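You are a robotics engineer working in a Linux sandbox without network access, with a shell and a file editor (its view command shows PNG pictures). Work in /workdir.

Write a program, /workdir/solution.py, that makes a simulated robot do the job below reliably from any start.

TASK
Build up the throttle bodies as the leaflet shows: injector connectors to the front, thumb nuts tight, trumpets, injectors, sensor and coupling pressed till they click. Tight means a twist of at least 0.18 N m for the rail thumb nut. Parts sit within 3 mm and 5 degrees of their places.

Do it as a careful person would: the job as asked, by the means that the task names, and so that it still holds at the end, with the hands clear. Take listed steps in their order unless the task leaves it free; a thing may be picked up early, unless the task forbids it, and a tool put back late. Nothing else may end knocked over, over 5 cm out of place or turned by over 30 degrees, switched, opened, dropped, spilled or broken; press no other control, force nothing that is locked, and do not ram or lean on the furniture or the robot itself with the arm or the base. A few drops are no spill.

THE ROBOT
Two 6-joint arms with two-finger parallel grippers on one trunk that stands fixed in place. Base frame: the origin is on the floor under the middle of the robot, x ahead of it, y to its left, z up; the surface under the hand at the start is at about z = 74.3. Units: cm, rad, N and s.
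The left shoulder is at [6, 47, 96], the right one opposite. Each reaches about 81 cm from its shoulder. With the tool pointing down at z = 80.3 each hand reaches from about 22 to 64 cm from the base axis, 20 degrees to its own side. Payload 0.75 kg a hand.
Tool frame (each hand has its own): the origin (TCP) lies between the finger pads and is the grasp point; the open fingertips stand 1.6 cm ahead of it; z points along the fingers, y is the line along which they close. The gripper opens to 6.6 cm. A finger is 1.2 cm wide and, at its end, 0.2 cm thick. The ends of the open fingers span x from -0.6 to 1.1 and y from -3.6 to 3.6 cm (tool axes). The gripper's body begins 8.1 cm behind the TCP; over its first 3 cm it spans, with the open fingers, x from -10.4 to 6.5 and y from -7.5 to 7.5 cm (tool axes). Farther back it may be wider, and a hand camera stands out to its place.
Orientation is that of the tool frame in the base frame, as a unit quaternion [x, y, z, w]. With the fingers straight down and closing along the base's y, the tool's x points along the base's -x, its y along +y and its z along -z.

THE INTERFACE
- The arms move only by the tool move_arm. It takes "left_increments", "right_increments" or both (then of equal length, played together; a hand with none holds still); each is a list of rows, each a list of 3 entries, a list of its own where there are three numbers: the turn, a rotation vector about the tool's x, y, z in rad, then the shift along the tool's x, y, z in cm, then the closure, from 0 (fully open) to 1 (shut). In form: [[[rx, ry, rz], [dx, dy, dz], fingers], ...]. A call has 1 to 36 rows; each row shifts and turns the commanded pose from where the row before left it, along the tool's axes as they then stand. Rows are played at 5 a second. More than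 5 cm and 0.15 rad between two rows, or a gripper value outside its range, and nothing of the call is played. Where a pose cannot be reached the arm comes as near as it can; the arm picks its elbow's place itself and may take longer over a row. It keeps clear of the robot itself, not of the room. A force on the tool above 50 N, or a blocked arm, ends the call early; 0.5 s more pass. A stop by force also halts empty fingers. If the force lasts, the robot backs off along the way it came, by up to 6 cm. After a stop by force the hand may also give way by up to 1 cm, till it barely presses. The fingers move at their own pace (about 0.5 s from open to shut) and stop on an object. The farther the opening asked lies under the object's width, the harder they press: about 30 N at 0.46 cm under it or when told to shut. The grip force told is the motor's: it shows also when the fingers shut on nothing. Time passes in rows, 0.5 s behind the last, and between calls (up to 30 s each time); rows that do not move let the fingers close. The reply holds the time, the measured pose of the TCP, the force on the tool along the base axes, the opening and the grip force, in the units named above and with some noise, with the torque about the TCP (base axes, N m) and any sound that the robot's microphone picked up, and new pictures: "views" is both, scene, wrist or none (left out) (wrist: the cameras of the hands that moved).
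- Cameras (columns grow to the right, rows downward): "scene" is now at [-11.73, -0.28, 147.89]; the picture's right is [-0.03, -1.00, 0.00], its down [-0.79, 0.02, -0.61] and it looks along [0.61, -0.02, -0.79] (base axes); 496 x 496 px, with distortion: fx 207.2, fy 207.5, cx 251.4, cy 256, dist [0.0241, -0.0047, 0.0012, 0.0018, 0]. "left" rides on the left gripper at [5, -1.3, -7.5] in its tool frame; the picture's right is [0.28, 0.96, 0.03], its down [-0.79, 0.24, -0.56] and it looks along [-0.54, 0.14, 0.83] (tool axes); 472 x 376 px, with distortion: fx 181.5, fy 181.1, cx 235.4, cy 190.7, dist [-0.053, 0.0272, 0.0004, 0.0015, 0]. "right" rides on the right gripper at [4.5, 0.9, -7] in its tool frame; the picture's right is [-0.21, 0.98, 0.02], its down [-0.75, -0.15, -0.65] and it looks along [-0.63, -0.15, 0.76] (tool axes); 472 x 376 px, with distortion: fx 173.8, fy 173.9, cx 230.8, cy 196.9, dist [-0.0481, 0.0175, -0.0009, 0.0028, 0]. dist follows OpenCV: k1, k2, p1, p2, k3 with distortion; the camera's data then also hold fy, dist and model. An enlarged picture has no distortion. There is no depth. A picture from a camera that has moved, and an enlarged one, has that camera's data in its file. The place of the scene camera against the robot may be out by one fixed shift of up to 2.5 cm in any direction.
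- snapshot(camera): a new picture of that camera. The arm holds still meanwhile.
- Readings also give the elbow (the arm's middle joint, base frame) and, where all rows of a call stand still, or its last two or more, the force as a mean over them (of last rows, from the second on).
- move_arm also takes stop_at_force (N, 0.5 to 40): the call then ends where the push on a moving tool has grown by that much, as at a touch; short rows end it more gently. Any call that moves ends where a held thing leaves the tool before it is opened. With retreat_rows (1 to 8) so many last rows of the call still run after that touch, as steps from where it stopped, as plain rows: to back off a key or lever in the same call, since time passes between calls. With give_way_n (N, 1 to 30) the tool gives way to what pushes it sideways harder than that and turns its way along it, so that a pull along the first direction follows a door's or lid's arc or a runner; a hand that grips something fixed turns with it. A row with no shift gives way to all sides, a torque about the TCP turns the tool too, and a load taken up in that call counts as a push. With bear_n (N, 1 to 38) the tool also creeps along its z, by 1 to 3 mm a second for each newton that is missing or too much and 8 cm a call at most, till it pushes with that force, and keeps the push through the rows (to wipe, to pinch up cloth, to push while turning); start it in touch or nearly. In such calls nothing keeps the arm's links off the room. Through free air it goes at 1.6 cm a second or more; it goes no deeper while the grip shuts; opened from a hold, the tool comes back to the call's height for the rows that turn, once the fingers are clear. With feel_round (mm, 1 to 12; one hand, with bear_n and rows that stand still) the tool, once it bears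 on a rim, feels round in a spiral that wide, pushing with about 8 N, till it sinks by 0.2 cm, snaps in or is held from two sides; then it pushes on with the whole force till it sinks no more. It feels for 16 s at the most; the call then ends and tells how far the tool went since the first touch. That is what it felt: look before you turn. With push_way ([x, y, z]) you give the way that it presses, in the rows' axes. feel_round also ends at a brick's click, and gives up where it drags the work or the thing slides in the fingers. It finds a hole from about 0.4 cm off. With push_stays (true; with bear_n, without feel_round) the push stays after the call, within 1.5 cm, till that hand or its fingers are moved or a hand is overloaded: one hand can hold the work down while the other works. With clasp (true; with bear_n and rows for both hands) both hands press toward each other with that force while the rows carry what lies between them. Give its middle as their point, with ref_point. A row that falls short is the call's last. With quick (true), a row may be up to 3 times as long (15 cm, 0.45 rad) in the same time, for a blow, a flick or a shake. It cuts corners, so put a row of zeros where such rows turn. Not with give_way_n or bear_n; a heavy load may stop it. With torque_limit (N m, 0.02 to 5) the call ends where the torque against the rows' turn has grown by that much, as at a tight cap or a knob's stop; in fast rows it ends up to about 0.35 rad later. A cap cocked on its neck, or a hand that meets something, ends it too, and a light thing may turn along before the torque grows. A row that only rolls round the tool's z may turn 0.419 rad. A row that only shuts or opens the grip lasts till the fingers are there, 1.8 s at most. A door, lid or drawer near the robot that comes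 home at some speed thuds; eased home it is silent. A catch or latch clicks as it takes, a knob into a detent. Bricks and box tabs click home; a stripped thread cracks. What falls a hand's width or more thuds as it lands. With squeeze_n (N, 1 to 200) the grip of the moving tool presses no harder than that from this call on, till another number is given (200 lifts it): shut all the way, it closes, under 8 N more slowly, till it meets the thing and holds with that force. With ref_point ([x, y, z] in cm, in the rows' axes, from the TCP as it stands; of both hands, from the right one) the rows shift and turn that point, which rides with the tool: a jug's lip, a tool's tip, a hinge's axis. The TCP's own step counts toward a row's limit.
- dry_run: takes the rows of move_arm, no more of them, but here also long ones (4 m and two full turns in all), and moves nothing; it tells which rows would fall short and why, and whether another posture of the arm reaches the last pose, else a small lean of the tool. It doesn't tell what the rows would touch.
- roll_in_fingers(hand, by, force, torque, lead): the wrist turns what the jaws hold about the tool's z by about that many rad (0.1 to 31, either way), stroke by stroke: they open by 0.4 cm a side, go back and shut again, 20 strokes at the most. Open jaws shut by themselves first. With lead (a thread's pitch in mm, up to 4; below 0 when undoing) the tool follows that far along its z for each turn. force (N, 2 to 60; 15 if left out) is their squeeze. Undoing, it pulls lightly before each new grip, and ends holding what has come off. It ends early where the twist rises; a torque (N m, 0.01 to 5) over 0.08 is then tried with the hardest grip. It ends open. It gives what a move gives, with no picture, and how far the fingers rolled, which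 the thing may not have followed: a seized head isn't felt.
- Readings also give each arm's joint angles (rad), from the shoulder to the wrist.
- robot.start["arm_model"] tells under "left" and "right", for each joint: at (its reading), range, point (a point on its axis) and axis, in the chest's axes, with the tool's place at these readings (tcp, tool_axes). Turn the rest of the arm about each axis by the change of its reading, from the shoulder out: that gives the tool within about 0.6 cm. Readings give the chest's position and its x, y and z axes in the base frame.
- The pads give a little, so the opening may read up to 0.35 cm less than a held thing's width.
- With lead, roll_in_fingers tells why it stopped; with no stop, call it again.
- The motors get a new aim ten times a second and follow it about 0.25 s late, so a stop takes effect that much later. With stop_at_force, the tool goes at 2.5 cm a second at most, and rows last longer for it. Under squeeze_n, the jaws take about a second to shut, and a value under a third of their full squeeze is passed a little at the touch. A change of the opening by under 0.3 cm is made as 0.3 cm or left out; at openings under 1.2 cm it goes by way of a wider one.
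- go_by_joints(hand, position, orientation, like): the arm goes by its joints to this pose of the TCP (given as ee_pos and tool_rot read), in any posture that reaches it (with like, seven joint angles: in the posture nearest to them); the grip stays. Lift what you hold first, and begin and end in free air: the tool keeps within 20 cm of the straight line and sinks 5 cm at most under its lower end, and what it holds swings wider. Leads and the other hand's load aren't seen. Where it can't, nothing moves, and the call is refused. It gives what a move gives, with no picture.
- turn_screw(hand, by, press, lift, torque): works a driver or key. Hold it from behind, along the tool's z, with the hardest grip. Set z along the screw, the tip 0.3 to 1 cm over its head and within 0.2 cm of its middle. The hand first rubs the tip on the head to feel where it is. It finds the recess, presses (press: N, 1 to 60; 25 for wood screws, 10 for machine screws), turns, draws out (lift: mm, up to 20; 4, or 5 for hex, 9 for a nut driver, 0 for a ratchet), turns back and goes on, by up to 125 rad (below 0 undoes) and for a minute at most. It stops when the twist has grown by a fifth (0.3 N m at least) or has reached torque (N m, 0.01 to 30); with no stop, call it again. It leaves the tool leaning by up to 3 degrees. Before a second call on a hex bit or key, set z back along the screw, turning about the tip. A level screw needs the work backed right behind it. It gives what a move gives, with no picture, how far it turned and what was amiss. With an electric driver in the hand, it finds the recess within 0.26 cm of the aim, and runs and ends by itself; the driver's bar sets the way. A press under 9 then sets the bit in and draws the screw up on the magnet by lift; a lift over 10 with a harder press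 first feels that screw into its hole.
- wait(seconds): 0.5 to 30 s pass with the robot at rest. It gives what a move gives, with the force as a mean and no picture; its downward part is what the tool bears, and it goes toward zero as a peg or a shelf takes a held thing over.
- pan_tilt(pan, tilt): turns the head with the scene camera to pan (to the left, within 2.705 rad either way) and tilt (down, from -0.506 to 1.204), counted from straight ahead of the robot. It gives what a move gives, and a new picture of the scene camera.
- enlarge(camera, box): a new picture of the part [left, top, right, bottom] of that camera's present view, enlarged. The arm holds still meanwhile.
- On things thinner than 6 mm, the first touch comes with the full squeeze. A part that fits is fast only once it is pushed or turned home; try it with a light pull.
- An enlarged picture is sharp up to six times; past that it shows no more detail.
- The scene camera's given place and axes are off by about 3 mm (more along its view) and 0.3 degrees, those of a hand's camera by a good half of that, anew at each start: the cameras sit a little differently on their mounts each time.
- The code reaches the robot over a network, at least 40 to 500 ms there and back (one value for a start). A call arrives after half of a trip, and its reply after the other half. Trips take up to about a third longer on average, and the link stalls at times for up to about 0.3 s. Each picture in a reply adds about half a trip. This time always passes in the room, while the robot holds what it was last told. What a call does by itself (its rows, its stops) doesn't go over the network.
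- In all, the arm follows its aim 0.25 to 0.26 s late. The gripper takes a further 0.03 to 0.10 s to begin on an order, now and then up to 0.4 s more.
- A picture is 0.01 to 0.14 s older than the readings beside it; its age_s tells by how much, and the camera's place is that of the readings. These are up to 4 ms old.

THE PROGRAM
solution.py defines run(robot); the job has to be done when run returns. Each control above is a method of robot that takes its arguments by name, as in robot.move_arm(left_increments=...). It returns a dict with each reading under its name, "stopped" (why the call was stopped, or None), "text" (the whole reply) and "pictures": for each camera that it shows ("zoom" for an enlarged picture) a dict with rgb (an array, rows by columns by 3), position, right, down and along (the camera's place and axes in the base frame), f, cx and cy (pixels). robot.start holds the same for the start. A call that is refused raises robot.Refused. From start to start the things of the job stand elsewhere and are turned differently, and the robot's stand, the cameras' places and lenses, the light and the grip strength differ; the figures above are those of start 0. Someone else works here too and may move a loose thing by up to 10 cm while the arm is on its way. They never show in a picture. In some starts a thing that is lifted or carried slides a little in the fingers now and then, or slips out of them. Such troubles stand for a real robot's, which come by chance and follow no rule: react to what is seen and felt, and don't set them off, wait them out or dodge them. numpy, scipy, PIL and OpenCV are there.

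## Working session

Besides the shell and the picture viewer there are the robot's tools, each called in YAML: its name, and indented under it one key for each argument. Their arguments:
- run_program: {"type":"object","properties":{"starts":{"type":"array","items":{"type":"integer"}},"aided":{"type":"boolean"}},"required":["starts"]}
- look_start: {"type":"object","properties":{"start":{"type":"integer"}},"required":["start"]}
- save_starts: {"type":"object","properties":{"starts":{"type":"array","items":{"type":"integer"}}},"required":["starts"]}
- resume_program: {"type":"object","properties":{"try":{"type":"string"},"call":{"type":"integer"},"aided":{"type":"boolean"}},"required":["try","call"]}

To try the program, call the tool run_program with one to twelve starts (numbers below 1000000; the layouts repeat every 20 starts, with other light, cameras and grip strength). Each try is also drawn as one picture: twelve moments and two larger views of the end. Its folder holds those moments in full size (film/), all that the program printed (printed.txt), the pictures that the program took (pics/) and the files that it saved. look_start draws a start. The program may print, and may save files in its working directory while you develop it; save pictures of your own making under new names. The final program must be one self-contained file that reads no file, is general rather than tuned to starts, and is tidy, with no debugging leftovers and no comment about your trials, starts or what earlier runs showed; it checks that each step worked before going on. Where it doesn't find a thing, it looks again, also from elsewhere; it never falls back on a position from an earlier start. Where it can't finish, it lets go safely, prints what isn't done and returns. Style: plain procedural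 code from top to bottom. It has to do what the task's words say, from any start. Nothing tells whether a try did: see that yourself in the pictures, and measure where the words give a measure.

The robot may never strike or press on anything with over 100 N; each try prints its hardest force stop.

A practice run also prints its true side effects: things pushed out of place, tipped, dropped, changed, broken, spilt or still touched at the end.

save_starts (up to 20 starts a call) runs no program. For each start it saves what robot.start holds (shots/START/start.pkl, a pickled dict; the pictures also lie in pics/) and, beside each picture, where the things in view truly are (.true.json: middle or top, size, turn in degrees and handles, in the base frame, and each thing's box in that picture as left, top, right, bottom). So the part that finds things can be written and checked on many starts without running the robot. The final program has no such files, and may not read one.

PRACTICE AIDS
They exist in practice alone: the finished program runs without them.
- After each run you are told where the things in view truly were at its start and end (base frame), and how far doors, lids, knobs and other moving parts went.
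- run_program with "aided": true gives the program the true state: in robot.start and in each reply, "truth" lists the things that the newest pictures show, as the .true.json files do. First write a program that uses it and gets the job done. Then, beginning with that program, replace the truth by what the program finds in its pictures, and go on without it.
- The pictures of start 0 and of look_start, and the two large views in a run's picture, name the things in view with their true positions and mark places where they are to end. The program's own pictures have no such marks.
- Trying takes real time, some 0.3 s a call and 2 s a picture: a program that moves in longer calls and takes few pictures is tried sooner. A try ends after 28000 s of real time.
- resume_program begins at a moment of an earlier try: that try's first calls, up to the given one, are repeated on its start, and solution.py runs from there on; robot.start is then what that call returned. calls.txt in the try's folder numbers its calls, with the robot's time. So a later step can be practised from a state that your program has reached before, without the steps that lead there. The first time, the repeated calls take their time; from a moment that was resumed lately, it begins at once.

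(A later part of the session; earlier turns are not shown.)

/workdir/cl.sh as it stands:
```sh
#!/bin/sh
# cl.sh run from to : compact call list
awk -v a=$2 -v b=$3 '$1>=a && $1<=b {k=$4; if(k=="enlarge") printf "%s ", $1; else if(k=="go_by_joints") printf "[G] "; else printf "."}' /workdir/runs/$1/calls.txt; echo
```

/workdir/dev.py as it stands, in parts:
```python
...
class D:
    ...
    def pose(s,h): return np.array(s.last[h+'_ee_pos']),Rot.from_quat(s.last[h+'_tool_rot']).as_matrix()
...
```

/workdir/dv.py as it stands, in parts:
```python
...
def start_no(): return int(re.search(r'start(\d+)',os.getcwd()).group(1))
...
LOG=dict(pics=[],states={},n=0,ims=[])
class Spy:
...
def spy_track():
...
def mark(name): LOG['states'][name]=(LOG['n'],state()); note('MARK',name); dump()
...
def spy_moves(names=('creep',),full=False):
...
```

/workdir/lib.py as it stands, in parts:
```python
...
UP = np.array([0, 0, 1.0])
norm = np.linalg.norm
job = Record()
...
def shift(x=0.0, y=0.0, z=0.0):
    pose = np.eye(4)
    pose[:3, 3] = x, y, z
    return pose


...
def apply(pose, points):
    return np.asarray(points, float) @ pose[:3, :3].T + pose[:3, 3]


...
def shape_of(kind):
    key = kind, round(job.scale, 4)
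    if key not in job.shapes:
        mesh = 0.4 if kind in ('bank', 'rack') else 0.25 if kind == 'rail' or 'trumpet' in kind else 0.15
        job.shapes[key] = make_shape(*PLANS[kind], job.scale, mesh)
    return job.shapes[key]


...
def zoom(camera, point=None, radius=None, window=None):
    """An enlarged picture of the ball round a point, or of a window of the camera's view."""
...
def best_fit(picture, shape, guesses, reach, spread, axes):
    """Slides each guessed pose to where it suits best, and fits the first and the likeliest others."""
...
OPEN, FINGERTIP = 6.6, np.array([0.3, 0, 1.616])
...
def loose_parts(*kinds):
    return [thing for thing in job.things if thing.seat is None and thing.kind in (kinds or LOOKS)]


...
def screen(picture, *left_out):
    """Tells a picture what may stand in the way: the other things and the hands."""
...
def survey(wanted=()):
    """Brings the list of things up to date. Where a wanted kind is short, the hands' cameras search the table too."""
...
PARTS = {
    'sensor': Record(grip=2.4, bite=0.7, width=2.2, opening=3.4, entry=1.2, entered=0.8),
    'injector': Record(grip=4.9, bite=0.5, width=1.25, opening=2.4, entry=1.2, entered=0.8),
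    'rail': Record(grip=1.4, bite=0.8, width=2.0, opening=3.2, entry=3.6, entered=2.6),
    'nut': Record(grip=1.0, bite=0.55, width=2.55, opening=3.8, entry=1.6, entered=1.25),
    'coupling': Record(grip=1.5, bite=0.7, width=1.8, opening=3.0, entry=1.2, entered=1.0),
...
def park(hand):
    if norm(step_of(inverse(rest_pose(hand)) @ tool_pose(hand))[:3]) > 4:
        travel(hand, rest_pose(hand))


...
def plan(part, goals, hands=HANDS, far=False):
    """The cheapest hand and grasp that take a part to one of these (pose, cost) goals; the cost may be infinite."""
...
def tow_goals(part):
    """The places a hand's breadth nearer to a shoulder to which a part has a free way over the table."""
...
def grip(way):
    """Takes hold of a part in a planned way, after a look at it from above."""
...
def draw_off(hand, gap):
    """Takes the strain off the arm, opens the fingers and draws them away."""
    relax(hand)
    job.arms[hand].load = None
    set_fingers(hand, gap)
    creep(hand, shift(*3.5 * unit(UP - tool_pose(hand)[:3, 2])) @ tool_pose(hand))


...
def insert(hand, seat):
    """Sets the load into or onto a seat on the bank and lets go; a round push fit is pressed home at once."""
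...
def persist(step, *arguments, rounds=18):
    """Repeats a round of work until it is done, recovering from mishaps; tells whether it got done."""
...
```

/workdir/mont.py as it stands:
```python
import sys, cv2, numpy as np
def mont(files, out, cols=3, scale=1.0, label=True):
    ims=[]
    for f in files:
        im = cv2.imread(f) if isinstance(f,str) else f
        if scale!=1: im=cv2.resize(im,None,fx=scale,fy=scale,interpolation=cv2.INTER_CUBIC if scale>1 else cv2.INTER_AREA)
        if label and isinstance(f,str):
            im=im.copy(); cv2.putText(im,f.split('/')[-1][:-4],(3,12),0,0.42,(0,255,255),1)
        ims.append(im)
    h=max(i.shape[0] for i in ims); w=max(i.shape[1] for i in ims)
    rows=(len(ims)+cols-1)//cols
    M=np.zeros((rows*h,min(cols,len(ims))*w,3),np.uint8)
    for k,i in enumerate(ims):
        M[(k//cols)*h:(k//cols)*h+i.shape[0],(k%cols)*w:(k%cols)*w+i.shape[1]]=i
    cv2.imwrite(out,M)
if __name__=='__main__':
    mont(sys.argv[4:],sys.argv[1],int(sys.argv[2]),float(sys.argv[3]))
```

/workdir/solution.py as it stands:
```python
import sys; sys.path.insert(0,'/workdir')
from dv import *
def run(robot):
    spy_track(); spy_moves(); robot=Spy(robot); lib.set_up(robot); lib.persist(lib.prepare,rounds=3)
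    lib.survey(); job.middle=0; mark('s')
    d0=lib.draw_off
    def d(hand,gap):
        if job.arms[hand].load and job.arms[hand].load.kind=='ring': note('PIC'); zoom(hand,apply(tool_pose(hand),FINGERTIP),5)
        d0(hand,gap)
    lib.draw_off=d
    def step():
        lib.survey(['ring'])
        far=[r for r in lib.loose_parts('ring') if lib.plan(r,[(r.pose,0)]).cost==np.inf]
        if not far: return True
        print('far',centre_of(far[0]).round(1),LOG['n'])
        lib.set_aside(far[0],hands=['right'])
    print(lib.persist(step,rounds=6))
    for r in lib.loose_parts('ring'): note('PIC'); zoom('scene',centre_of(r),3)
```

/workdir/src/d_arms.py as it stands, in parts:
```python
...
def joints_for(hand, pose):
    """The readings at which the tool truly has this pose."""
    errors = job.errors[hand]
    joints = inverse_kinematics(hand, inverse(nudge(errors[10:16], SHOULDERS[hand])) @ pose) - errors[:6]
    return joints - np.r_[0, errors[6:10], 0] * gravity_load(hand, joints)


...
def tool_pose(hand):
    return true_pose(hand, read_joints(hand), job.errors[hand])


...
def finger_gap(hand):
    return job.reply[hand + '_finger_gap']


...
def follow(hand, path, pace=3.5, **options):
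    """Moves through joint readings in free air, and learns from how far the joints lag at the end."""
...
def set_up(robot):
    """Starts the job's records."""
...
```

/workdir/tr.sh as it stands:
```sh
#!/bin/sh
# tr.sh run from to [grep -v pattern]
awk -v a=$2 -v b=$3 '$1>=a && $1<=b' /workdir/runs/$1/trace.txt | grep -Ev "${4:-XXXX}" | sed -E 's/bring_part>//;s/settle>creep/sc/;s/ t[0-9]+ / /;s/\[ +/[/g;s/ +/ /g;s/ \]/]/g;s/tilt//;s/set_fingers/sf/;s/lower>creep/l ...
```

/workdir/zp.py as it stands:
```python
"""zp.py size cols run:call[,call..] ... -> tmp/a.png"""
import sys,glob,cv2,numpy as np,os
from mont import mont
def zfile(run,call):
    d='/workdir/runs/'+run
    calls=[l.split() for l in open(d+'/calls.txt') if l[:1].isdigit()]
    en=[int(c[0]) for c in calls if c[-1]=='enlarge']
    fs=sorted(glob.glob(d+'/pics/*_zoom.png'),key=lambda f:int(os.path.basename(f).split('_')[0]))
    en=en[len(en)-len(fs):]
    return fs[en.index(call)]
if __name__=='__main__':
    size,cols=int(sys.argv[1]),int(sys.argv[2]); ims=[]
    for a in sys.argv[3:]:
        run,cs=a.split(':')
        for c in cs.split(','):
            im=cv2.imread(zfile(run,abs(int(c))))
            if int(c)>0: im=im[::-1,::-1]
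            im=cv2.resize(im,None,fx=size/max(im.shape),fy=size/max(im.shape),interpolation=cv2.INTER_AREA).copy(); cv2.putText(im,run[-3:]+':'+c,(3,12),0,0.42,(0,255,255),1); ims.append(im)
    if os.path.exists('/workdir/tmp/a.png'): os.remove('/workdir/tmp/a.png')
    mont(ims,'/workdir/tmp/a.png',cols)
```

run_program:
  starts: [361,369,371,372,351,352,370,363]

```text
start 361: the program ran to its end; ended at 175 s after 143 calls; force stops 0; side effects: none; picture: runs/075_start361/film.png
truly, at the start (base frame, cm): trumpet seal ring middle [72.9, -27.1, 73.7]; trumpet seal ring middle [30.0, 1.5, 73.7]; trumpet seal ring middle [37.7, -31.8, 73.7]; fuel rail middle [56.4, 37.5, 74.9], turned -105.0 degrees; short intake trumpet middle [54.0, -12.8, 75.3], turned 34.0 degrees; green injector middle [63.8, 38.9, 76.5], turned -95.0 degrees; long intake trumpet middle [51.2, -42.9, 76.3], turned 177.0 degrees; green injector middle [63.3, 34.3, 76.5], turned -95.0 degrees; short intake trumpet middle [54.4, -24.6, 75.3], turned 98.0 degrees; green injector middle [62.9, 29.7, 76.5], turned -95.0 degrees; air pressure sensor middle [64.7, 43.5, 75.9], turned -95.0 degrees; fuel coupling middle [40.5, 19.6, 75.0], turned 81.0 degrees; rail thumb nut middle [46.9, 26.4, 74.1], turned 93.0 degrees; rail thumb nut middle [49.1, 39.8, 74.1], turned 84.0 degrees; throttle body bank middle [54.5, 8.1, 78.3], turned -90.0 degrees
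truly, at the end (base frame, cm): trumpet seal ring middle [66.1, -38.9, 73.7]; trumpet seal ring middle [30.0, 1.5, 73.7]; trumpet seal ring middle [37.7, -31.8, 73.7]; fuel rail middle [56.4, 37.5, 74.9], turned -105.0 degrees; short intake trumpet middle [54.0, -12.8, 75.3], turned 34.0 degrees; green injector middle [63.8, 38.9, 76.5], turned -95.0 degrees; long intake trumpet middle [51.2, -42.9, 76.3], turned 177.0 degrees; green injector middle [63.3, 34.3, 76.5], turned -95.0 degrees; short intake trumpet middle [54.4, -24.6, 75.3], turned 98.0 degrees; green injector middle [62.9, 29.7, 76.5], turned -95.0 degrees; air pressure sensor middle [64.7, 43.5, 75.9], turned -95.0 degrees; fuel coupling middle [40.5, 19.6, 75.0], turned 81.0 degrees; rail thumb nut middle [46.9, 26.4, 74.1], turned 93.0 degrees; rail thumb nut middle [49.1, 39.8, 74.1], turned 84.0 degrees
far [ 72.7 -28.1  73.6] 111
True

start 369: the program ran to its end; ended at 166 s after 119 calls; force stops 0; side effects: none; picture: runs/075_start369/film.png
truly, at the start (base frame, cm): trumpet seal ring middle [34.9, -39.7, 74.8]; trumpet seal ring middle [71.0, -38.0, 74.8]; trumpet seal ring middle [44.9, -17.4, 74.8]; fuel rail middle [54.2, 25.3, 75.9], turned -93.0 degrees; short intake trumpet middle [58.1, -52.8, 76.3], turned 37.0 degrees; green injector middle [66.2, 25.3, 77.5], turned -94.0 degrees; long intake trumpet middle [62.3, -27.2, 77.3], turned 105.0 degrees; green injector middle [65.9, 20.9, 77.5], turned -94.0 degrees; short intake trumpet middle [58.8, -36.4, 76.3], turned 71.0 degrees; green injector middle [65.6, 16.4, 77.5], turned -94.0 degrees; air pressure sensor middle [67.1, 29.8, 77.0], turned -94.0 degrees; fuel coupling middle [39.5, 9.6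, 76.0], turned 82.0 degrees; rail thumb nut middle [43.1, 24.6, 75.2], turned 135.0 degrees; rail thumb nut middle [49.3, 15.8, 75.2], turned -11.0 degrees; throttle body bank middle [57.1, -6.3, 79.3], turned -46.0 degrees
truly, at the end (base frame, cm): trumpet seal ring middle [34.9, -39.7, 74.8]; trumpet seal ring middle [61.1, -43.7, 74.8]; trumpet seal ring middle [44.9, -17.4, 74.8]; fuel rail middle [54.2, 25.3, 75.9], turned -93.0 degrees; short intake trumpet middle [58.1, -52.8, 76.3], turned 37.0 degrees; green injector middle [66.2, 25.3, 77.5], turned -94.0 degrees; long intake trumpet middle [62.3, -27.2, 77.3], turned 105.0 degrees; green injector middle [65.9, 20.9, 77.5], turned -94.0 degrees; short intake trumpet middle [58.8, -36.4, 76.3], turned 71.0 degrees; green injector middle [65.6, 16.4, 77.5], turned -94.0 degrees; air pressure sensor middle [67.1, 29.8, 77.0], turned -94.0 degrees; fuel coupling middle [39.5, 9.6, 76.0], turned 82.0 degrees; rail thumb nut middle [43.1, 24.6, 75.2], turned 135.0 degrees; rail thumb nut middle [49.3, 15.8, 75.2], turned -11.0 degrees
far [ 70.7 -36.8  74.1] 92
True

start 371: the program ran to its end; ended at 221 s after 165 calls; force stops 0; side effects: none; picture: runs/075_start371/film.png
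truly, at the start (base frame, cm): trumpet seal ring middle [40.4, -21.1, 73.6]; trumpet seal ring middle [64.4, -48.3, 73.6]; trumpet seal ring middle [70.4, -25.7, 73.6]; fuel rail middle [38.4, 16.6, 74.8], turned -73.0 degrees; short intake trumpet middle [45.1, -54.6, 75.2], turned 51.0 degrees; green injector middle [58.9, 26.0, 76.4], turned -90.0 degrees; long intake trumpet middle [61.1, -28.9, 76.2], turned -48.0 degrees; green injector middle [58.8, 21.6, 76.4], turned -90.0 degrees; short intake trumpet middle [54.9, -42.9, 75.2], turned 100.0 degrees; green injector middle [58.8, 17.2, 76.4], turned -90.0 degrees; air pressure sensor middle [59.4, 30.5, 75.8], turned -90.0 degrees; fuel coupling middle [44.2, 15.3, 74.9], turned 95.0 degrees; rail thumb nut middle [53.9, 23.4, 74.0], turned 108.0 degrees; rail thumb nut middle [50.5, 29.2, 74.0], turned 52.0 degrees; throttle body bank middle [52.1, -6.3, 78.1], turned -91.0 degrees
truly, at the end (base frame, cm): trumpet seal ring middle [40.4, -21.1, 73.6]; trumpet seal ring middle [64.4, -48.3, 73.6]; trumpet seal ring middle [58.8, -27.2, 73.6]; fuel rail middle [38.4, 16.6, 74.8], turned -73.0 degrees; short intake trumpet middle [45.1, -54.6, 75.2], turned 51.0 degrees; green injector middle [58.9, 26.0, 76.4], turned -90.0 degrees; long intake trumpet middle [45.3, -33.9, 76.2], turned -47.0 degrees; green injector middle [58.8, 21.6, 76.4], turned -90.0 degrees; short intake trumpet middle [54.9, -42.9, 75.2], turned 100.0 degrees; green injector middle [58.8, 17.2, 76.4], turned -90.0 degrees; air pressure sensor middle [59.4, 30.5, 75.8], turned -90.0 degrees; fuel coupling middle [44.2, 15.3, 74.9], turned 95.0 degrees; rail thumb nut middle [53.9, 23.4, 74.0], turned 108.0 degrees; rail thumb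 nut middle [50.5, 29.2, 74.0], turned 52.0 degrees
far [ 68.6 -25.8  73.9] 92
far [ 68.6 -25.8  73.9] 113
far [ 68.2 -25.1  73.9] 136
True

start 372: the program ran to its end; ended at 149 s after 121 calls; force stops 0; side effects: none; picture: runs/075_start372/film.png
truly, at the start (base frame, cm): trumpet seal ring middle [75.7, -42.4, 75.3]; trumpet seal ring middle [38.6, 0.0, 75.3]; trumpet seal ring middle [41.9, -43.0, 75.3]; fuel rail middle [55.2, 41.7, 76.5], turned 177.0 degrees; short intake trumpet middle [56.8, -52.4, 76.9], turned 76.0 degrees; green injector middle [59.0, 24.7, 78.1], turned -86.0 degrees; long intake trumpet middle [56.8, -44.5, 77.9], turned 117.0 degrees; green injector middle [59.3, 20.1, 78.1], turned -86.0 degrees; short intake trumpet middle [66.8, -27.1, 76.9], turned 83.0 degrees; green injector middle [59.6, 15.6, 78.1], turned -86.0 degrees; air pressure sensor middle [59.1, 29.3, 77.6], turned -86.0 degrees; fuel coupling middle [51.5, 14.4, 76.6], turned 92.0 degrees; rail thumb nut middle [54.3, 19.4, 75.7], turned 75.0 degrees; rail thumb nut middle [48.8, 28.7, 75.7], turned 134.0 degrees; throttle body bank middle [54.5, -6.7, 79.9], turned -119.0 degrees
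truly, at the end (base frame, cm): trumpet seal ring middle [65.6, -36.0, 75.3]; trumpet seal ring middle [38.6, 0.0, 75.3]; trumpet seal ring middle [41.9, -43.0, 75.3]; fuel rail middle [55.2, 41.7, 76.5], turned 177.0 degrees; short intake trumpet middle [56.8, -52.4, 76.9], turned 76.0 degrees; green injector middle [59.0, 24.7, 78.1], turned -86.0 degrees; long intake trumpet middle [56.8, -44.5, 77.9], turned 117.0 degrees; green injector middle [59.3, 20.1, 78.1], turned -86.0 degrees; short intake trumpet middle [66.8, -27.1, 76.9], turned 83.0 degrees; green injector middle [59.6, 15.6, 78.1], turned -86.0 degrees; air pressure sensor middle [59.1, 29.3, 77.6], turned -86.0 degrees; fuel coupling middle [51.5, 14.4, 76.6], turned 92.0 degrees; rail thumb nut middle [54.3, 19.4, 75.7], turned 75.0 degrees; rail thumb nut middle [48.8, 28.7, 75.7], turned 134.0 degrees
far [ 73.6 -42.3  75.7] 97
True

start 351: the program ran to its end; ended at 311 s after 175 calls; force stops 0; side effects: none; picture: runs/075_start351/film.png
truly, at the start (base frame, cm): trumpet seal ring middle [40.4, -21.1, 73.6]; trumpet seal ring middle [64.4, -48.4, 73.6]; trumpet seal ring middle [70.4, -25.7, 73.6]; fuel rail middle [38.5, 16.6, 74.8], turned -73.0 degrees; short intake trumpet middle [45.1, -54.7, 75.2], turned 51.0 degrees; green injector middle [58.9, 26.0, 76.4], turned -90.0 degrees; long intake trumpet middle [61.1, -29.0, 76.2], turned -48.0 degrees; green injector middle [58.8, 21.6, 76.4], turned -90.0 degrees; short intake trumpet middle [54.8, -43.0, 75.2], turned 100.0 degrees; green injector middle [58.8, 17.2, 76.4], turned -90.0 degrees; air pressure sensor middle [59.4, 30.5, 75.8], turned -90.0 degrees; fuel coupling middle [44.2, 15.3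, 74.9], turned 95.0 degrees; rail thumb nut middle [53.9, 23.4, 74.0], turned 108.0 degrees; rail thumb nut middle [50.5, 29.2, 74.0], turned 52.0 degrees; throttle body bank middle [52.1, -6.3, 78.1], turned -91.0 degrees
truly, at the end (base frame, cm): trumpet seal ring middle [40.4, -21.1, 73.6]; trumpet seal ring middle [64.4, -48.4, 73.6]; trumpet seal ring middle [55.0, -43.4, 73.9]; fuel rail middle [38.5, 16.6, 74.8], turned -73.0 degrees; short intake trumpet middle [45.1, -54.7, 75.2], turned 51.0 degrees; long intake trumpet middle [43.5, -29.9, 76.2], turned -49.0 degrees; short intake trumpet middle [54.8, -43.0, 75.2], turned 100.0 degrees; green injector middle [58.8, 17.2, 76.4], turned -90.0 degrees; air pressure sensor middle [59.4, 30.5, 75.8], turned -90.0 degrees; rail thumb nut middle [53.9, 23.4, 74.0], turned 108.0 degrees; rail thumb nut middle [50.5, 29.2, 74.0], turned 52.0 degrees
far [ 69.7 -25.7  74.4] 96
far [ 69.7 -25.7  74.4] 117
True

start 352: the program ran to its end; ended at 180 s after 122 calls; force stops 0; side effects: none; picture: runs/075_start352/film.png
truly, at the start (base frame, cm): trumpet seal ring middle [75.7, -42.4, 75.3]; trumpet seal ring middle [38.6, 0.0, 75.3]; trumpet seal ring middle [41.9, -43.0, 75.3]; fuel rail middle [55.2, 41.7, 76.5], turned 177.0 degrees; short intake trumpet middle [56.8, -52.4, 76.9], turned 76.0 degrees; green injector middle [59.0, 24.7, 78.1], turned -86.0 degrees; long intake trumpet middle [56.8, -44.5, 77.9], turned 117.0 degrees; green injector middle [59.3, 20.1, 78.1], turned -86.0 degrees; short intake trumpet middle [66.8, -27.1, 76.9], turned 83.0 degrees; green injector middle [59.6, 15.6, 78.1], turned -86.0 degrees; air pressure sensor middle [59.1, 29.3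, 77.6], turned -86.0 degrees; fuel coupling middle [51.5, 14.4, 76.6], turned 92.0 degrees; rail thumb nut middle [54.3, 19.4, 75.7], turned 75.0 degrees; rail thumb nut middle [48.8, 28.7, 75.7], turned 134.0 degrees; throttle body bank middle [54.5, -6.7, 79.9], turned -119.0 degrees
truly, at the end (base frame, cm): trumpet seal ring middle [65.1, -36.9, 75.3]; trumpet seal ring middle [38.6, 0.0, 75.3]; trumpet seal ring middle [41.9, -43.0, 75.3]; fuel rail middle [55.2, 41.7, 76.5], turned 177.0 degrees; short intake trumpet middle [56.8, -52.4, 76.9], turned 76.0 degrees; green injector middle [59.0, 24.7, 78.1], turned -86.0 degrees; long intake trumpet middle [56.8, -44.5, 77.9], turned 117.0 degrees; green injector middle [59.3, 20.1, 78.1], turned -86.0 degrees; short intake trumpet middle [66.8, -27.1, 76.9], turned 83.0 degrees; green injector middle [59.6, 15.6, 78.1], turned -86.0 degrees; air pressure sensor middle [59.1, 29.3, 77.6], turned -86.0 degrees; fuel coupling middle [51.5, 14.4, 76.6], turned 92.0 degrees; rail thumb nut middle [54.3, 19.4, 75.7], turned 75.0 degrees; rail thumb nut middle [48.8, 28.7, 75.7], turned 134.0 degrees
far [ 74.9 -43.3  76. ] 95
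True

start 370: the program ran to its end; ended at 146 s after 125 calls; force stops 0; side effects: none; picture: runs/075_start370/film.png
truly, at the start (base frame, cm): trumpet seal ring middle [37.3, -5.9, 74.3]; trumpet seal ring middle [32.3, -37.3, 74.3]; trumpet seal ring middle [66.9, -13.6, 74.3]; fuel rail middle [54.2, 27.6, 75.5], turned -113.0 degrees; short intake trumpet middle [49.1, -44.4, 75.9], turned -97.0 degrees; green injector middle [60.0, 28.8, 77.1], turned -95.0 degrees; long intake trumpet middle [61.5, -36.6, 76.9], turned 85.0 degrees; green injector middle [59.6, 24.3, 77.1], turned -95.0 degrees; short intake trumpet middle [49.9, -28.2, 75.9], turned 40.0 degrees; green injector middle [59.2, 19.7, 77.1], turned -95.0 degrees; air pressure sensor middle [60.9, 33.3, 76.6], turned -95.0 degrees; fuel coupling middle [36.7, 14.5, 75.6], turned 47.0 degrees; rail thumb nut middle [46.8, 25.3, 74.7], turned 107.0 degrees; rail thumb nut middle [46.7, 35.9, 74.7], turned 106.0 degrees; throttle body bank middle [52.1, -2.5, 78.9], turned -82.0 degrees
truly, at the end (base frame, cm): trumpet seal ring middle [37.3, -5.9, 74.3]; trumpet seal ring middle [32.3, -37.3, 74.3]; trumpet seal ring middle [56.9, -21.4, 74.3]; fuel rail middle [54.2, 27.6, 75.5], turned -113.0 degrees; short intake trumpet middle [49.1, -44.4, 75.9], turned -97.0 degrees; green injector middle [60.0, 28.8, 77.1], turned -95.0 degrees; long intake trumpet middle [61.5, -36.6, 76.9], turned 85.0 degrees; green injector middle [59.6, 24.3, 77.1], turned -95.0 degrees; short intake trumpet middle [49.9, -28.2, 75.9], turned 40.0 degrees; green injector middle [59.2, 19.7, 77.1], turned -95.0 degrees; air pressure sensor middle [60.9, 33.3, 76.6], turned -95.0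 degrees; fuel coupling middle [36.7, 14.5, 75.6], turned 47.0 degrees; rail thumb nut middle [46.8, 25.3, 74.7], turned 107.0 degrees; rail thumb nut middle [46.7, 35.9, 74.7], turned 106.0 degrees
far [ 65.2 -11.8  74.9] 96
True

start 363: the program ran to its end; ended at 122 s after 103 calls; force stops 0; side effects: none; picture: runs/075_start363/film.png
truly, at the start (base frame, cm): trumpet seal ring middle [31.4, 5.0, 73.8]; trumpet seal ring middle [29.3, -7.5, 73.8]; trumpet seal ring middle [66.0, -35.2, 73.8]; fuel rail middle [54.7, 35.8, 75.0], turned -111.0 degrees; short intake trumpet middle [52.4, -21.5, 75.4], turned -158.0 degrees; green injector middle [61.6, 36.0, 76.6], turned -96.0 degrees; long intake trumpet middle [48.9, -46.2, 76.4], turned 171.0 degrees; green injector middle [61.1, 31.4, 76.6], turned -96.0 degrees; short intake trumpet middle [49.9, -29.5, 75.4], turned 118.0 degrees; green injector middle [60.6, 26.9, 76.6], turned -96.0 degrees; air pressure sensor middle [62.7, 40.5, 76.0], turned -96.0 degrees; fuel coupling middle [31.2, 19.0, 75.1], turned 30.0 degrees; rail thumb nut middle [45.0, 31.5, 74.2], turned 94.0 degrees; rail thumb nut middle [38.5, 34.0, 74.2], turned 69.0 degrees; throttle body bank middle [50.8, 3.6, 78.4], turned -85.0 degrees
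truly, at the end (base frame, cm): trumpet seal ring middle [31.4, 5.0, 73.8]; trumpet seal ring middle [29.3, -7.5, 73.8]; trumpet seal ring middle [66.0, -35.2, 73.8]; fuel rail middle [54.7, 35.8, 75.0], turned -111.0 degrees; short intake trumpet middle [52.4, -21.5, 75.4], turned -158.0 degrees; green injector middle [61.6, 36.0, 76.6], turned -96.0 degrees; long intake trumpet middle [48.9, -46.2, 76.4], turned 171.0 degrees; green injector middle [61.1, 31.4, 76.6], turned -96.0 degrees; short intake trumpet middle [49.9, -29.5, 75.4], turned 118.0 degrees; green injector middle [60.6, 26.9, 76.6], turned -96.0 degrees; air pressure sensor middle [62.7, 40.5, 76.0], turned -96.0 degrees; fuel coupling middle [31.2, 19.0, 75.1], turned 30.0 degrees; rail thumb nut middle [45.0, 31.5, 74.2], turned 94.0 degrees; rail thumb nut middle [38.5, 34.0, 74.2], turned 69.0 degrees
True
```

```bash
cd /workdir && for s in 361 369 371 372 351 352 370; do echo $s $(grep PIC runs/075_start$s/trace.txt | awk '{print $1+1}'); done; ./tr.sh 075_start351 117 176 'identify' | head -50;  ./tr.sh 075_start371 113 136 'identify'
```

```text
361 128 141 142 143
369 108 117 118 119
371 127 152 163 164 165
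372 111 119 120 121
351 131 174 175
352 112 120 121 122
370 112 123 124 125
117 SEE bank_in s bank [0. 0. 0. -0. -0.01 0.] q 0.69
118 tow>grip>travel r - p[18.28 15.94 5.04] [-21.3 17.4] yaw-44.2 F[2 1 3] gap4.46 g0.1 T0.05 
119 SEE see_loose r ring [0.13 -0.41 -0.08 -0.83 -0.55 -0.07] q 0.85
120 grip>sc r - p[18.16 16.6 3.04] [-21.5 19.1] yaw-43.0 F[-2 0 3] gap2.16 g0.0 T0.06 
121 grip>sc r - p[17.72 17.05 1.59] [-21. 20.9] yaw-42.9 F[1 0 3] gap2.16 g0.1 T0.09 
122 grip>lo r - p[17.43 17.2 1.27] [-22.1 21.4] yaw-43.6 F[-4 -1 3] gap2.16 g0.1 T0.13 
123 grip>lo r - p[17.38 17.23 0.85] [-21.7 21.7] yaw-43.4 F[-8 -2 3] gap2.16 g0.1 T0.05 
124 grip>lo r - p[17.49 17.24 0.32] [-21.5 21.7] yaw-43.3 F[-12 -3 4] gap2.16 g0.1 T0.07 
125 grip>lo r - p[17.39 17.51 0.22] [-21.8 22.7] yaw-43.0 F[-2 -2 3] gap2.16 g0.1 T0.06 
126 grip>lo r - p[17.33 17.51 0.15] [-22. 22.6] yaw-43.0 F[-5 -1 5] gap2.16 g0.2 T-0.01 
127 grip>lo r - p[17.33 17.5 0.15] [-22. 22.6] yaw-43.3 F[-2 0 5] gap2.16 g0.0 T-0.05 
128 tow>grip>relax r - p[17.32 17.43 0.13] [-22. 22.4] yaw-43.3 F[-7 -2 1] gap2.16 g0.1 T-0.14 
129 tow>grip>sf r - p[17.35 17.41 0.11] [-21.9 22.3] yaw-43.2 F[-3 -1 0] gap0.0 g29.5 T-0.06 
130 set_aside>tow r ring p[22.36 7. 0.49] [-0.7 -0.7] yaw91.1 F[8 2 -5] gap0.0 g29.5 T0.13 
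130 PIC
132 tow>draw_off>relax r ring p[22.36 6.98 0.48] [-0.7 -0.7] yaw91.1 F[-1 1 -1] gap0.0 g29.6 T-0.1 
133 tow>draw_off>sf r - p[20.64 5.7 0.8] [-21.7 22.] yaw-43.2 F[-2 0 -1] gap2.21 g0.1 T-0.09 
134 tow>draw_off>creep r - p[21.86 4.75 3.03] [-19.6 18.4] yaw-43.9 F[4 2 -5] gap2.21 g0.0 T-0.08 
135 EVENT move_arm {'heard': 'thud'} 
135 survey>park>travel r - p[52.08 -13.94 26.28] [0.1 0.3] yaw-109.1 F[0 0 3] gap2.21 g0.1 T0.05 thud
138 SEE bank_in s bank [-0. 0. 0. -0. -0.01 0.01] q 0.69
138 SEE still_there s ring [0. 0. 0. 0. 0. 0.] q 0.0
140 survey>travel l - p[-17.14 -8.94 22.32] [3.8 4.4] yaw-133.4 F[2 -2 4] gap6.6 g0.0 T0.05 
143 survey>park>travel l - p[-64.33 -16.41 26.34] [0.2 0.2] yaw-68.4 F[0 0 3] gap6.6 g0.0 T0.03 
144 survey>travel r - p[4.44 -8.48 22.2] [-4. 4.1] yaw-44.4 F[1 0 3] gap6.6 g0.0 T0.01 
148 survey>park>travel r - p[51.98 -13.9 26.4] [0. 0.1] yaw-109.1 F[0 0 3] gap6.6 g0.0 T-0.03 
149 survey>travel l - p[-24.89 -26.19 22.36] [-1.6 0.2] yaw-178.9 F[1 0 4] gap6.6 g0.0 T-0.01 
152 survey>park>travel l - p[-64.37 -16.34 26.28] [-0. -0.1] yaw-68.7 F[0 0 4] gap6.6 g0.1 T0.01 
153 survey>travel r - p[12.95 -25.54 22.35] [1.8 -0.1] yaw1.1 F[1 0 4] gap6.6 g0.1 T-0.01 
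156 survey>park>travel r - p[51.92 -13.96 26.27] [-0.1 -0.3] yaw-108.9 F[0 0 3] gap6.6 g0.1 T0.04 
157 survey>travel l - p[-37.97 3.32 22.23] [1.5 6.2] yaw-106.5 F[2 0 4] gap6.6 g0.0 T-0.02 
159 survey>park>travel l - p[-64.33 -16.41 26.29] [0.2 0.3] yaw-68.4 F[1 0 4] gap6.6 g0.1 T0.01 
160 survey>travel r - p[24.68 4.53 22.12] [-2.1 6.4] yaw-71.1 F[0 0 3] gap6.6 g0.2 T-0.03 
165 survey>park>travel r - p[52.01 -13.94 26.35] [-0. -0.] yaw-109.0 F[0 1 3] gap6.6 g0.1 T-0.04 
166 survey>travel l - p[-62.35 -14.04 22.31] [-0.3 -1.7] yaw-88.9 F[2 0 4] gap6.6 g0.1 T-0.01 
168 survey>park>travel l - p[-64.39 -16.35 26.29] [0.1 0.2] yaw-68.4 F[0 0 3] gap6.6 g0.0 T-0.01 
169 survey>travel r - p[49.86 -11.74 22.33] [0.4 -1.8] yaw-88.4 F[0 0 3] gap6.6 g0.0 T0.01 
173 survey>park>travel r - p[52.08 -13.84 26.26] [0.2 0.3] yaw-108.9 F[0 0 3] gap6.6 g0.1 T0.0 
173 PIC
174 PIC
113 SEE bank_in s bank [-0. 0. -0. -0.01 -0. -0.02] q 0.64
114 tow>grip>travel r - p[18.12 16.02 5.12] [-21.7 17.] yaw-43.3 F[2 0 2] gap4.51 g0.1 T0.04 
115 SEE see_loose r ring [0.09 -0.34 -0.07 -0.7 -0.61 0.15] q 0.94
116 grip>sc r - p[18.14 16.59 3.2] [-21.6 18.6] yaw-42.9 F[2 1 3] gap2.21 g0.1 T0.09 
117 grip>sc r - p[17.77 16.69 1.59] [-21.8 19.2] yaw-42.7 F[-5 -2 3] gap2.21 g0.1 T0.1 
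118 grip>sc r - p[17.63 16.98 1.62] [-21.8 20.4] yaw-42.3 F[2 2 3] gap2.21 g0.2 T0.07 
119 grip>lo r - p[17.31 17.14 1.09] [-21.8 21.1] yaw-42.7 F[-8 -3 3] gap2.21 g0.1 T0.09 
120 grip>lo r - p[17.06 17.29 1.03] [-22.4 21.7] yaw-42.5 F[-2 -1 3] gap2.21 g0.1 T0.09 
121 grip>lo r - p[17.31 17.21 0.71] [-22.4 21.4] yaw-42.8 F[-3 -1 3] gap2.21 g0.0 T0.05 
122 grip>lo r - p[17.46 17.18 0.21] [-21.9 21.2] yaw-42.9 F[-8 -1 4] gap2.21 g0.7 T0.06 
123 grip>lo r - p[17.43 17.37 0.21] [-22. 21.9] yaw-42.6 F[-8 -4 7] gap2.21 g1.0 T0.18 
124 tow>grip>relax r - p[17.38 17.69 0.8] [-22. 22.2] yaw-42.3 F[-9 -3 1] gap2.21 g0.1 T-0.05 
125 tow>grip>sf r - p[17.39 17.69 0.79] [-22. 22.2] yaw-42.3 F[-8 -2 1] gap0.0 g25.5 T-0.02 
126 set_aside>tow r ring p[19.37 7.11 1.37] [-0.5 -0.9] yaw91.8 F[8 2 -5] gap0.0 g25.7 T0.15 
126 PIC
128 tow>draw_off>relax r ring p[19.42 7.1 1.35] [-0.7 -0.9] yaw91.8 F[-3 0 0] gap0.0 g25.8 T0.01 
129 tow>draw_off>sf r - p[17.74 5.75 1.7] [-22.5 21.6] yaw-42.3 F[-3 -1 -1] gap2.21 g0.1 T0.05 
130 tow>draw_off>creep r - p[19.01 4.86 4.02] [-20. 18.3] yaw-43.3 F[0 0 -5] gap2.21 g0.1 T-0.08 
131 survey>park>travel r - p[52.16 -12.62 26.82] [0.4 0.2] yaw-108.7 F[1 0 2] gap2.21 g0.1 T0.0 
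134 SEE bank_in s bank [0. 0. -0. -0.01 -0.01 0.01] q 0.64
134 SEE still_there s ring [-0. 0. 0. 0. 0. 0.] q 0.0
```

```bash
cd /workdir && python3 zp.py 300 4 075_start361:128,-143 075_start369:108,-119 075_start371:127,152,-165 075_start351:131 075_start372:111,-121 075_start352:112,-122 075_start370:112,-125
```

```text
(no output)
```

View /workdir/tmp/a.png

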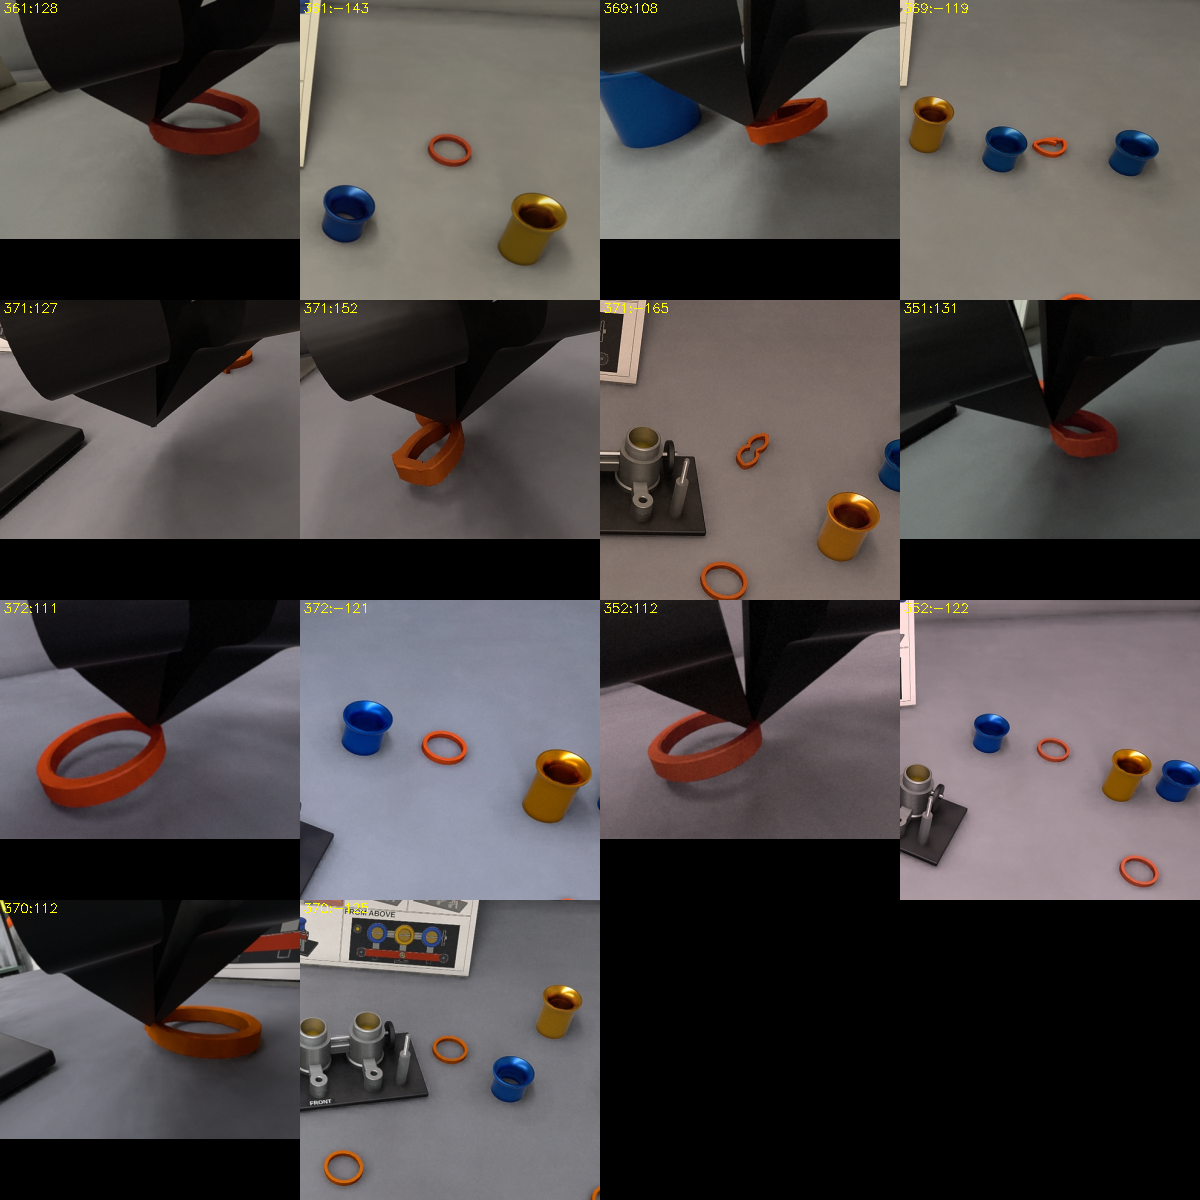

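```bash
cd /workdir && ./cl.sh 075_start371 110 165; ./cl.sh 075_start369 90 119;  ./tr.sh 075_start371 136 156 'identify'; ./tr.sh 075_start369 93 112 'identify'; python3 zp.py 470 3 075_start371:115,138,152 075_start369:94,108 075_start351:119
```

```text
.111 112 113 .115 ...........127 ....132 133 134 135 136 .138 .............152 .....158 159 160 161 162 163 164 165 
90 91 92 .94 .............108 .....114 115 116 117 118 119 
137 tow>grip>travel r - p[20.14 16.74 5.34] [1.3 27.4] yaw-88.4 F[2 0 3] gap4.51 g0.0 T-0.02 
138 SEE see_loose r ring [0. -0.6 0. 0. 0. 0.] q 0.65
139 grip>sc r - p[20.64 17.28 2.87] [0.6 27.9] yaw-88.1 F[-6 -2 3] gap2.21 g0.1 T-0.06 
140 grip>sc r - p[20.82 17.57 3.08] [0.6 28.6] yaw-88.1 F[-1 0 -3] gap2.21 g0.0 T-0.03 
141 grip>sc r - p[20.6 18.2 2.19] [-0.3 30.5] yaw-88.1 F[0 0 3] gap2.21 g0.1 T-0.1 
142 grip>sc r - p[20.71 18.06 1.83] [-0.2 30.1] yaw-88.4 F[-1 0 3] gap2.21 g0.1 T0.0 
143 grip>lo r - p[20.78 18.27 1.11] [-0.4 30.8] yaw-88.4 F[2 0 2] gap2.21 g0.1 T-0.05 
144 grip>lo r - p[20.74 18.49 0.87] [-0.9 31.3] yaw-88.3 F[-2 -1 2] gap2.21 g0.0 T-0.07 
145 grip>lo r - p[20.84 18.67 0.75] [-0.9 32.] yaw-88.2 F[-1 -1 2] gap2.21 g0.1 T-0.04 
146 grip>lo r - p[20.74 18.46 0.27] [-0.7 31.4] yaw-88.3 F[-8 -3 3] gap2.21 g0.1 T0.05 
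147 grip>lo r - p[20.74 18.47 0.19] [-0.7 31.4] yaw-88.3 F[-9 -3 6] gap2.21 g0.2 T-0.05 
148 grip>lo r - p[20.73 18.49 0.18] [-0.3 31.7] yaw-88.5 F[-20 -6 13] gap2.23 g1.9 T-0.1 
149 tow>grip>relax r - p[20.74 18.51 0.19] [-0.3 31.5] yaw-88.4 F[-2 -1 1] gap2.21 g0.0 T0.06 
150 tow>grip>sf r - p[20.86 18.55 0.21] [-0.5 31.6] yaw-88.5 F[5 2 1] gap0.0 g28.0 T0.01 
151 set_aside>tow r ring p[19.09 6.3 0.87] [0.1 0.2] yaw91.4 F[7 3 -5] gap0.0 g27.3 T-0.12 
151 PIC
153 tow>draw_off>relax r ring p[19.05 6.31 0.87] [0.2 0.2] yaw91.4 F[2 1 -2] gap0.0 g27.4 T-0.1 
154 tow>draw_off>sf r - p[21.1 6.69 1.2] [-1.1 31.6] yaw-88.9 F[-2 0 -1] gap2.21 g0.0 T0.06 
155 tow>draw_off>creep r - p[21.12 5.18 3.53] [0.3 27.] yaw-88.3 F[1 0 -5] gap2.21 g0.1 T0.06 
93 tow>grip>travel r - p[29.82 -13.3 4.92] [-2.9 29.3] yaw-89.1 F[3 -1 3] gap4.49 g0.1 T0.13 
94 SEE see_loose r ring [-0.58 -0.41 -0.03 -0.79 0.4 0.07] q 0.87
95 grip>sc r - p[29.73 -13.54 2.96] [-3.2 28.7] yaw-88.6 F[-9 0 2] gap2.2 g0.0 T0.07 
96 grip>sc r - p[30.05 -13.42 3.16] [-2.5 29.] yaw-88.6 F[7 -1 -3] gap2.2 g0.1 T0.1 
97 grip>sc r - p[30.02 -13.09 1.78] [-2.1 29.5] yaw-88.6 F[-15 -1 3] gap2.2 g0.0 T0.11 
98 grip>lo r - p[30.13 -12.45 1.55] [-1.1 30.6] yaw-88.7 F[-8 -1 2] gap2.2 g0.1 T0.11 
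99 grip>lo r - p[30.05 -12.41 1.24] [-1. 30.5] yaw-88.6 F[-8 0 3] gap2.2 g0.0 T0.07 
100 grip>lo r - p[30.05 -12.36 1.06] [-0.9 30.6] yaw-88.7 F[-3 0 3] gap2.2 g0.0 T0.1 
101 grip>lo r - p[29.9 -12.53 0.45] [-1.3 30.1] yaw-88.5 F[-14 0 3] gap2.2 g0.1 T-0.09 
102 grip>lo r - p[29.82 -12.44 0.21] [-1.3 29.9] yaw-88.2 F[-8 0 3] gap2.2 g0.1 T0.11 
103 grip>lo r - p[29.84 -12.35 0.11] [-1.4 30.8] yaw-88.2 F[-11 0 5] gap2.2 g0.0 T0.12 
104 grip>lo r - p[29.87 -12.34 0.09] [-1.5 30.7] yaw-88.5 F[-17 -1 8] gap2.15 g0.1 T0.05 
105 tow>grip>relax r - p[29.85 -12.34 0.16] [-1.6 30.6] yaw-88.3 F[-10 1 0] gap2.2 g0.0 T-0.07 
106 tow>grip>sf r - p[29.87 -12.36 0.29] [-1.7 30.4] yaw-88.2 F[-10 0 0] gap0.0 g25.9 T-0.09 
107 set_aside>tow r ring p[28.85 -24.3 0.63] [0.7 1.8] yaw47.3 F[11 -1 -5] gap0.0 g26.0 T0.13 
107 PIC
109 tow>draw_off>relax r ring p[28.89 -24.26 0.69] [0.6 1.7] yaw47.5 F[0 1 -1] gap0.0 g25.4 T-0.15 
110 tow>draw_off>sf r - p[26.78 -23.91 1.12] [-1.8 30.3] yaw-87.9 F[0 0 -1] gap2.2 g0.1 T-0.06 
111 tow>draw_off>creep r - p[26.47 -25.09 3.29] [-4. 28.4] yaw-88.7 F[4 2 -5] gap2.2 g0.0 T-0.15 
```

View /workdir/tmp/a.png

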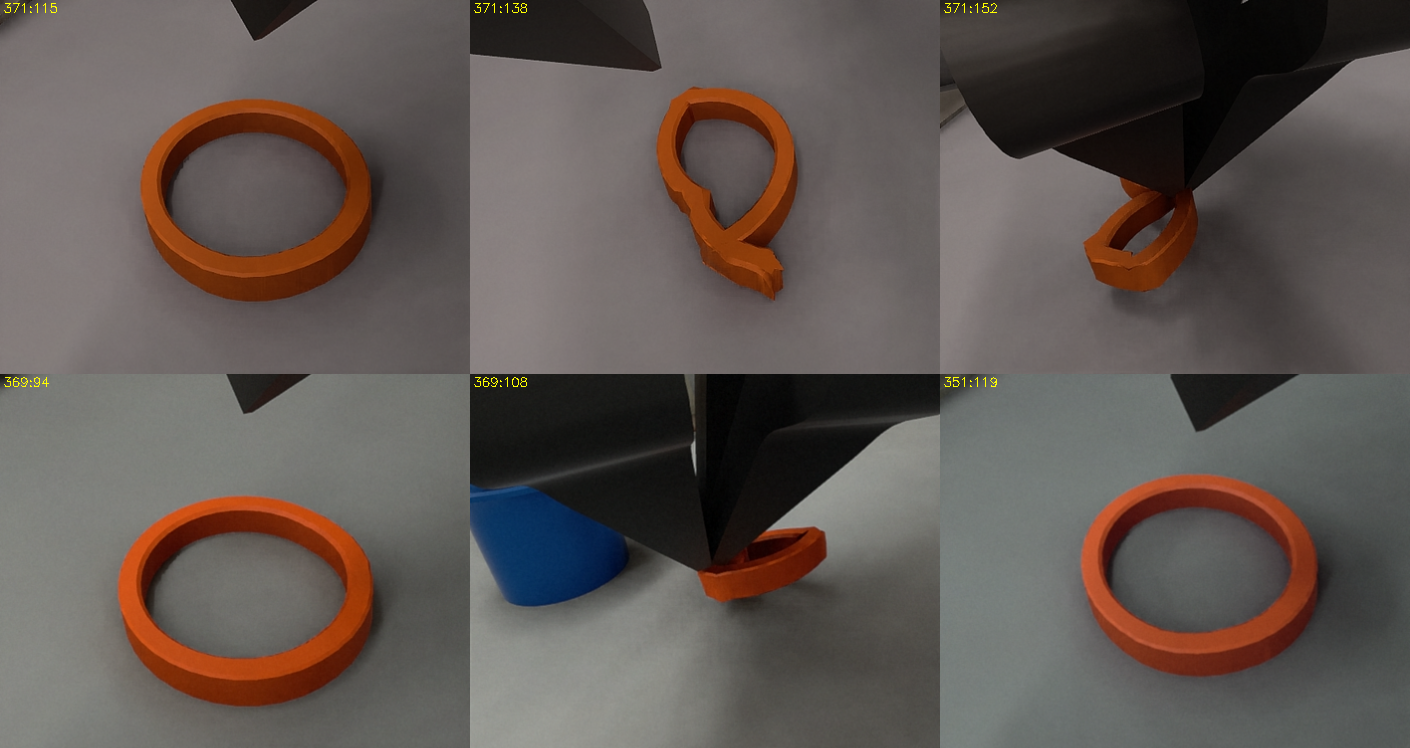

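```bash
cd /workdir && cat > t110.py <<'E'
import sys; sys.path.insert(0,'/workdir')
from dv import *
def run(robot):
    mode=MODES[start_no()//20%len(MODES)]
    spy_track(); spy_moves(); robot=Spy(robot); lib.set_up(robot); lib.persist(lib.prepare,rounds=3)
    lib.survey(); job.middle=0; mark('s')
    g0,gd0,sf0=lib.grasps,lib.grip_data,lib.set_fingers
    lib.grasps=lambda part,data,most:[g for g in g0(part,data,most) if g[2,2]>-0.87]
    if mode[0]!='wall': lib.grip_data=lambda part,far: PARTS['ring']; PARTS['ring'].width=mode[1]
    else: lib.set_fingers=lambda hand,gap,squeeze=200: sf0(hand,gap or mode[1],squeeze)
    out=[]
    def one(ring):
        way=lib.plan(ring,[(g,c+norm((g-ring.pose)[:3,3])/2) for g,c in lib.tow_goals(ring) if g[0,3]>27],far=True)
        if way.cost==np.inf: return True
        step=(way.goal-ring.pose)[:3,3]; lib.grip(way); start=tool_pose(way.hand); was=ring.pose.copy(); gap=finger_gap(way.hand)
        lib.follow(way.hand,[joints_for(way.hand,shift(*k/8*step+min(k,2)*mode[2]/2*UP)@start) for k in range(1,9)])
        z=apply(tool_pose(way.hand),FINGERTIP)[2]-apply(start,FINGERTIP)[2]
        zoom(way.hand,apply(tool_pose(way.hand),FINGERTIP),5); n=LOG['n']
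        lib.draw_off(way.hand,way.data.opening); lib.park(way.hand)
        pic=screen(zoom('scene',way.goal[:3,3]-step/2,9),ring)
        p,q=lib.best_fit(pic,shape_of('ring'),[shift(*-step*k)@way.goal for k in (0,.5,1)],3,[3,3,.1,.004,.004,.3],np.eye(3))
        ring.pose=p; out.append(f"{n}: gap {gap} z {z:.1f} q {q:.2f} short {norm((p-way.goal)[:2,3]):.1f}")
        ring.bad=q<.68
        return True
    for ring in sorted(lib.loose_parts('ring'),key=lambda r:r.pose[0,3]):
        ring.bad=False
        for k in range(3):
            if not ring.bad: lib.persist(one,ring,rounds=1)
    print(mode,' | '.join(out))
MODES=[('wall',0.45,0.6),('in',3.8,0.3),('in',2.6,0.0)]
E
cp t110.py solution.py
```

```text
(no output)
```

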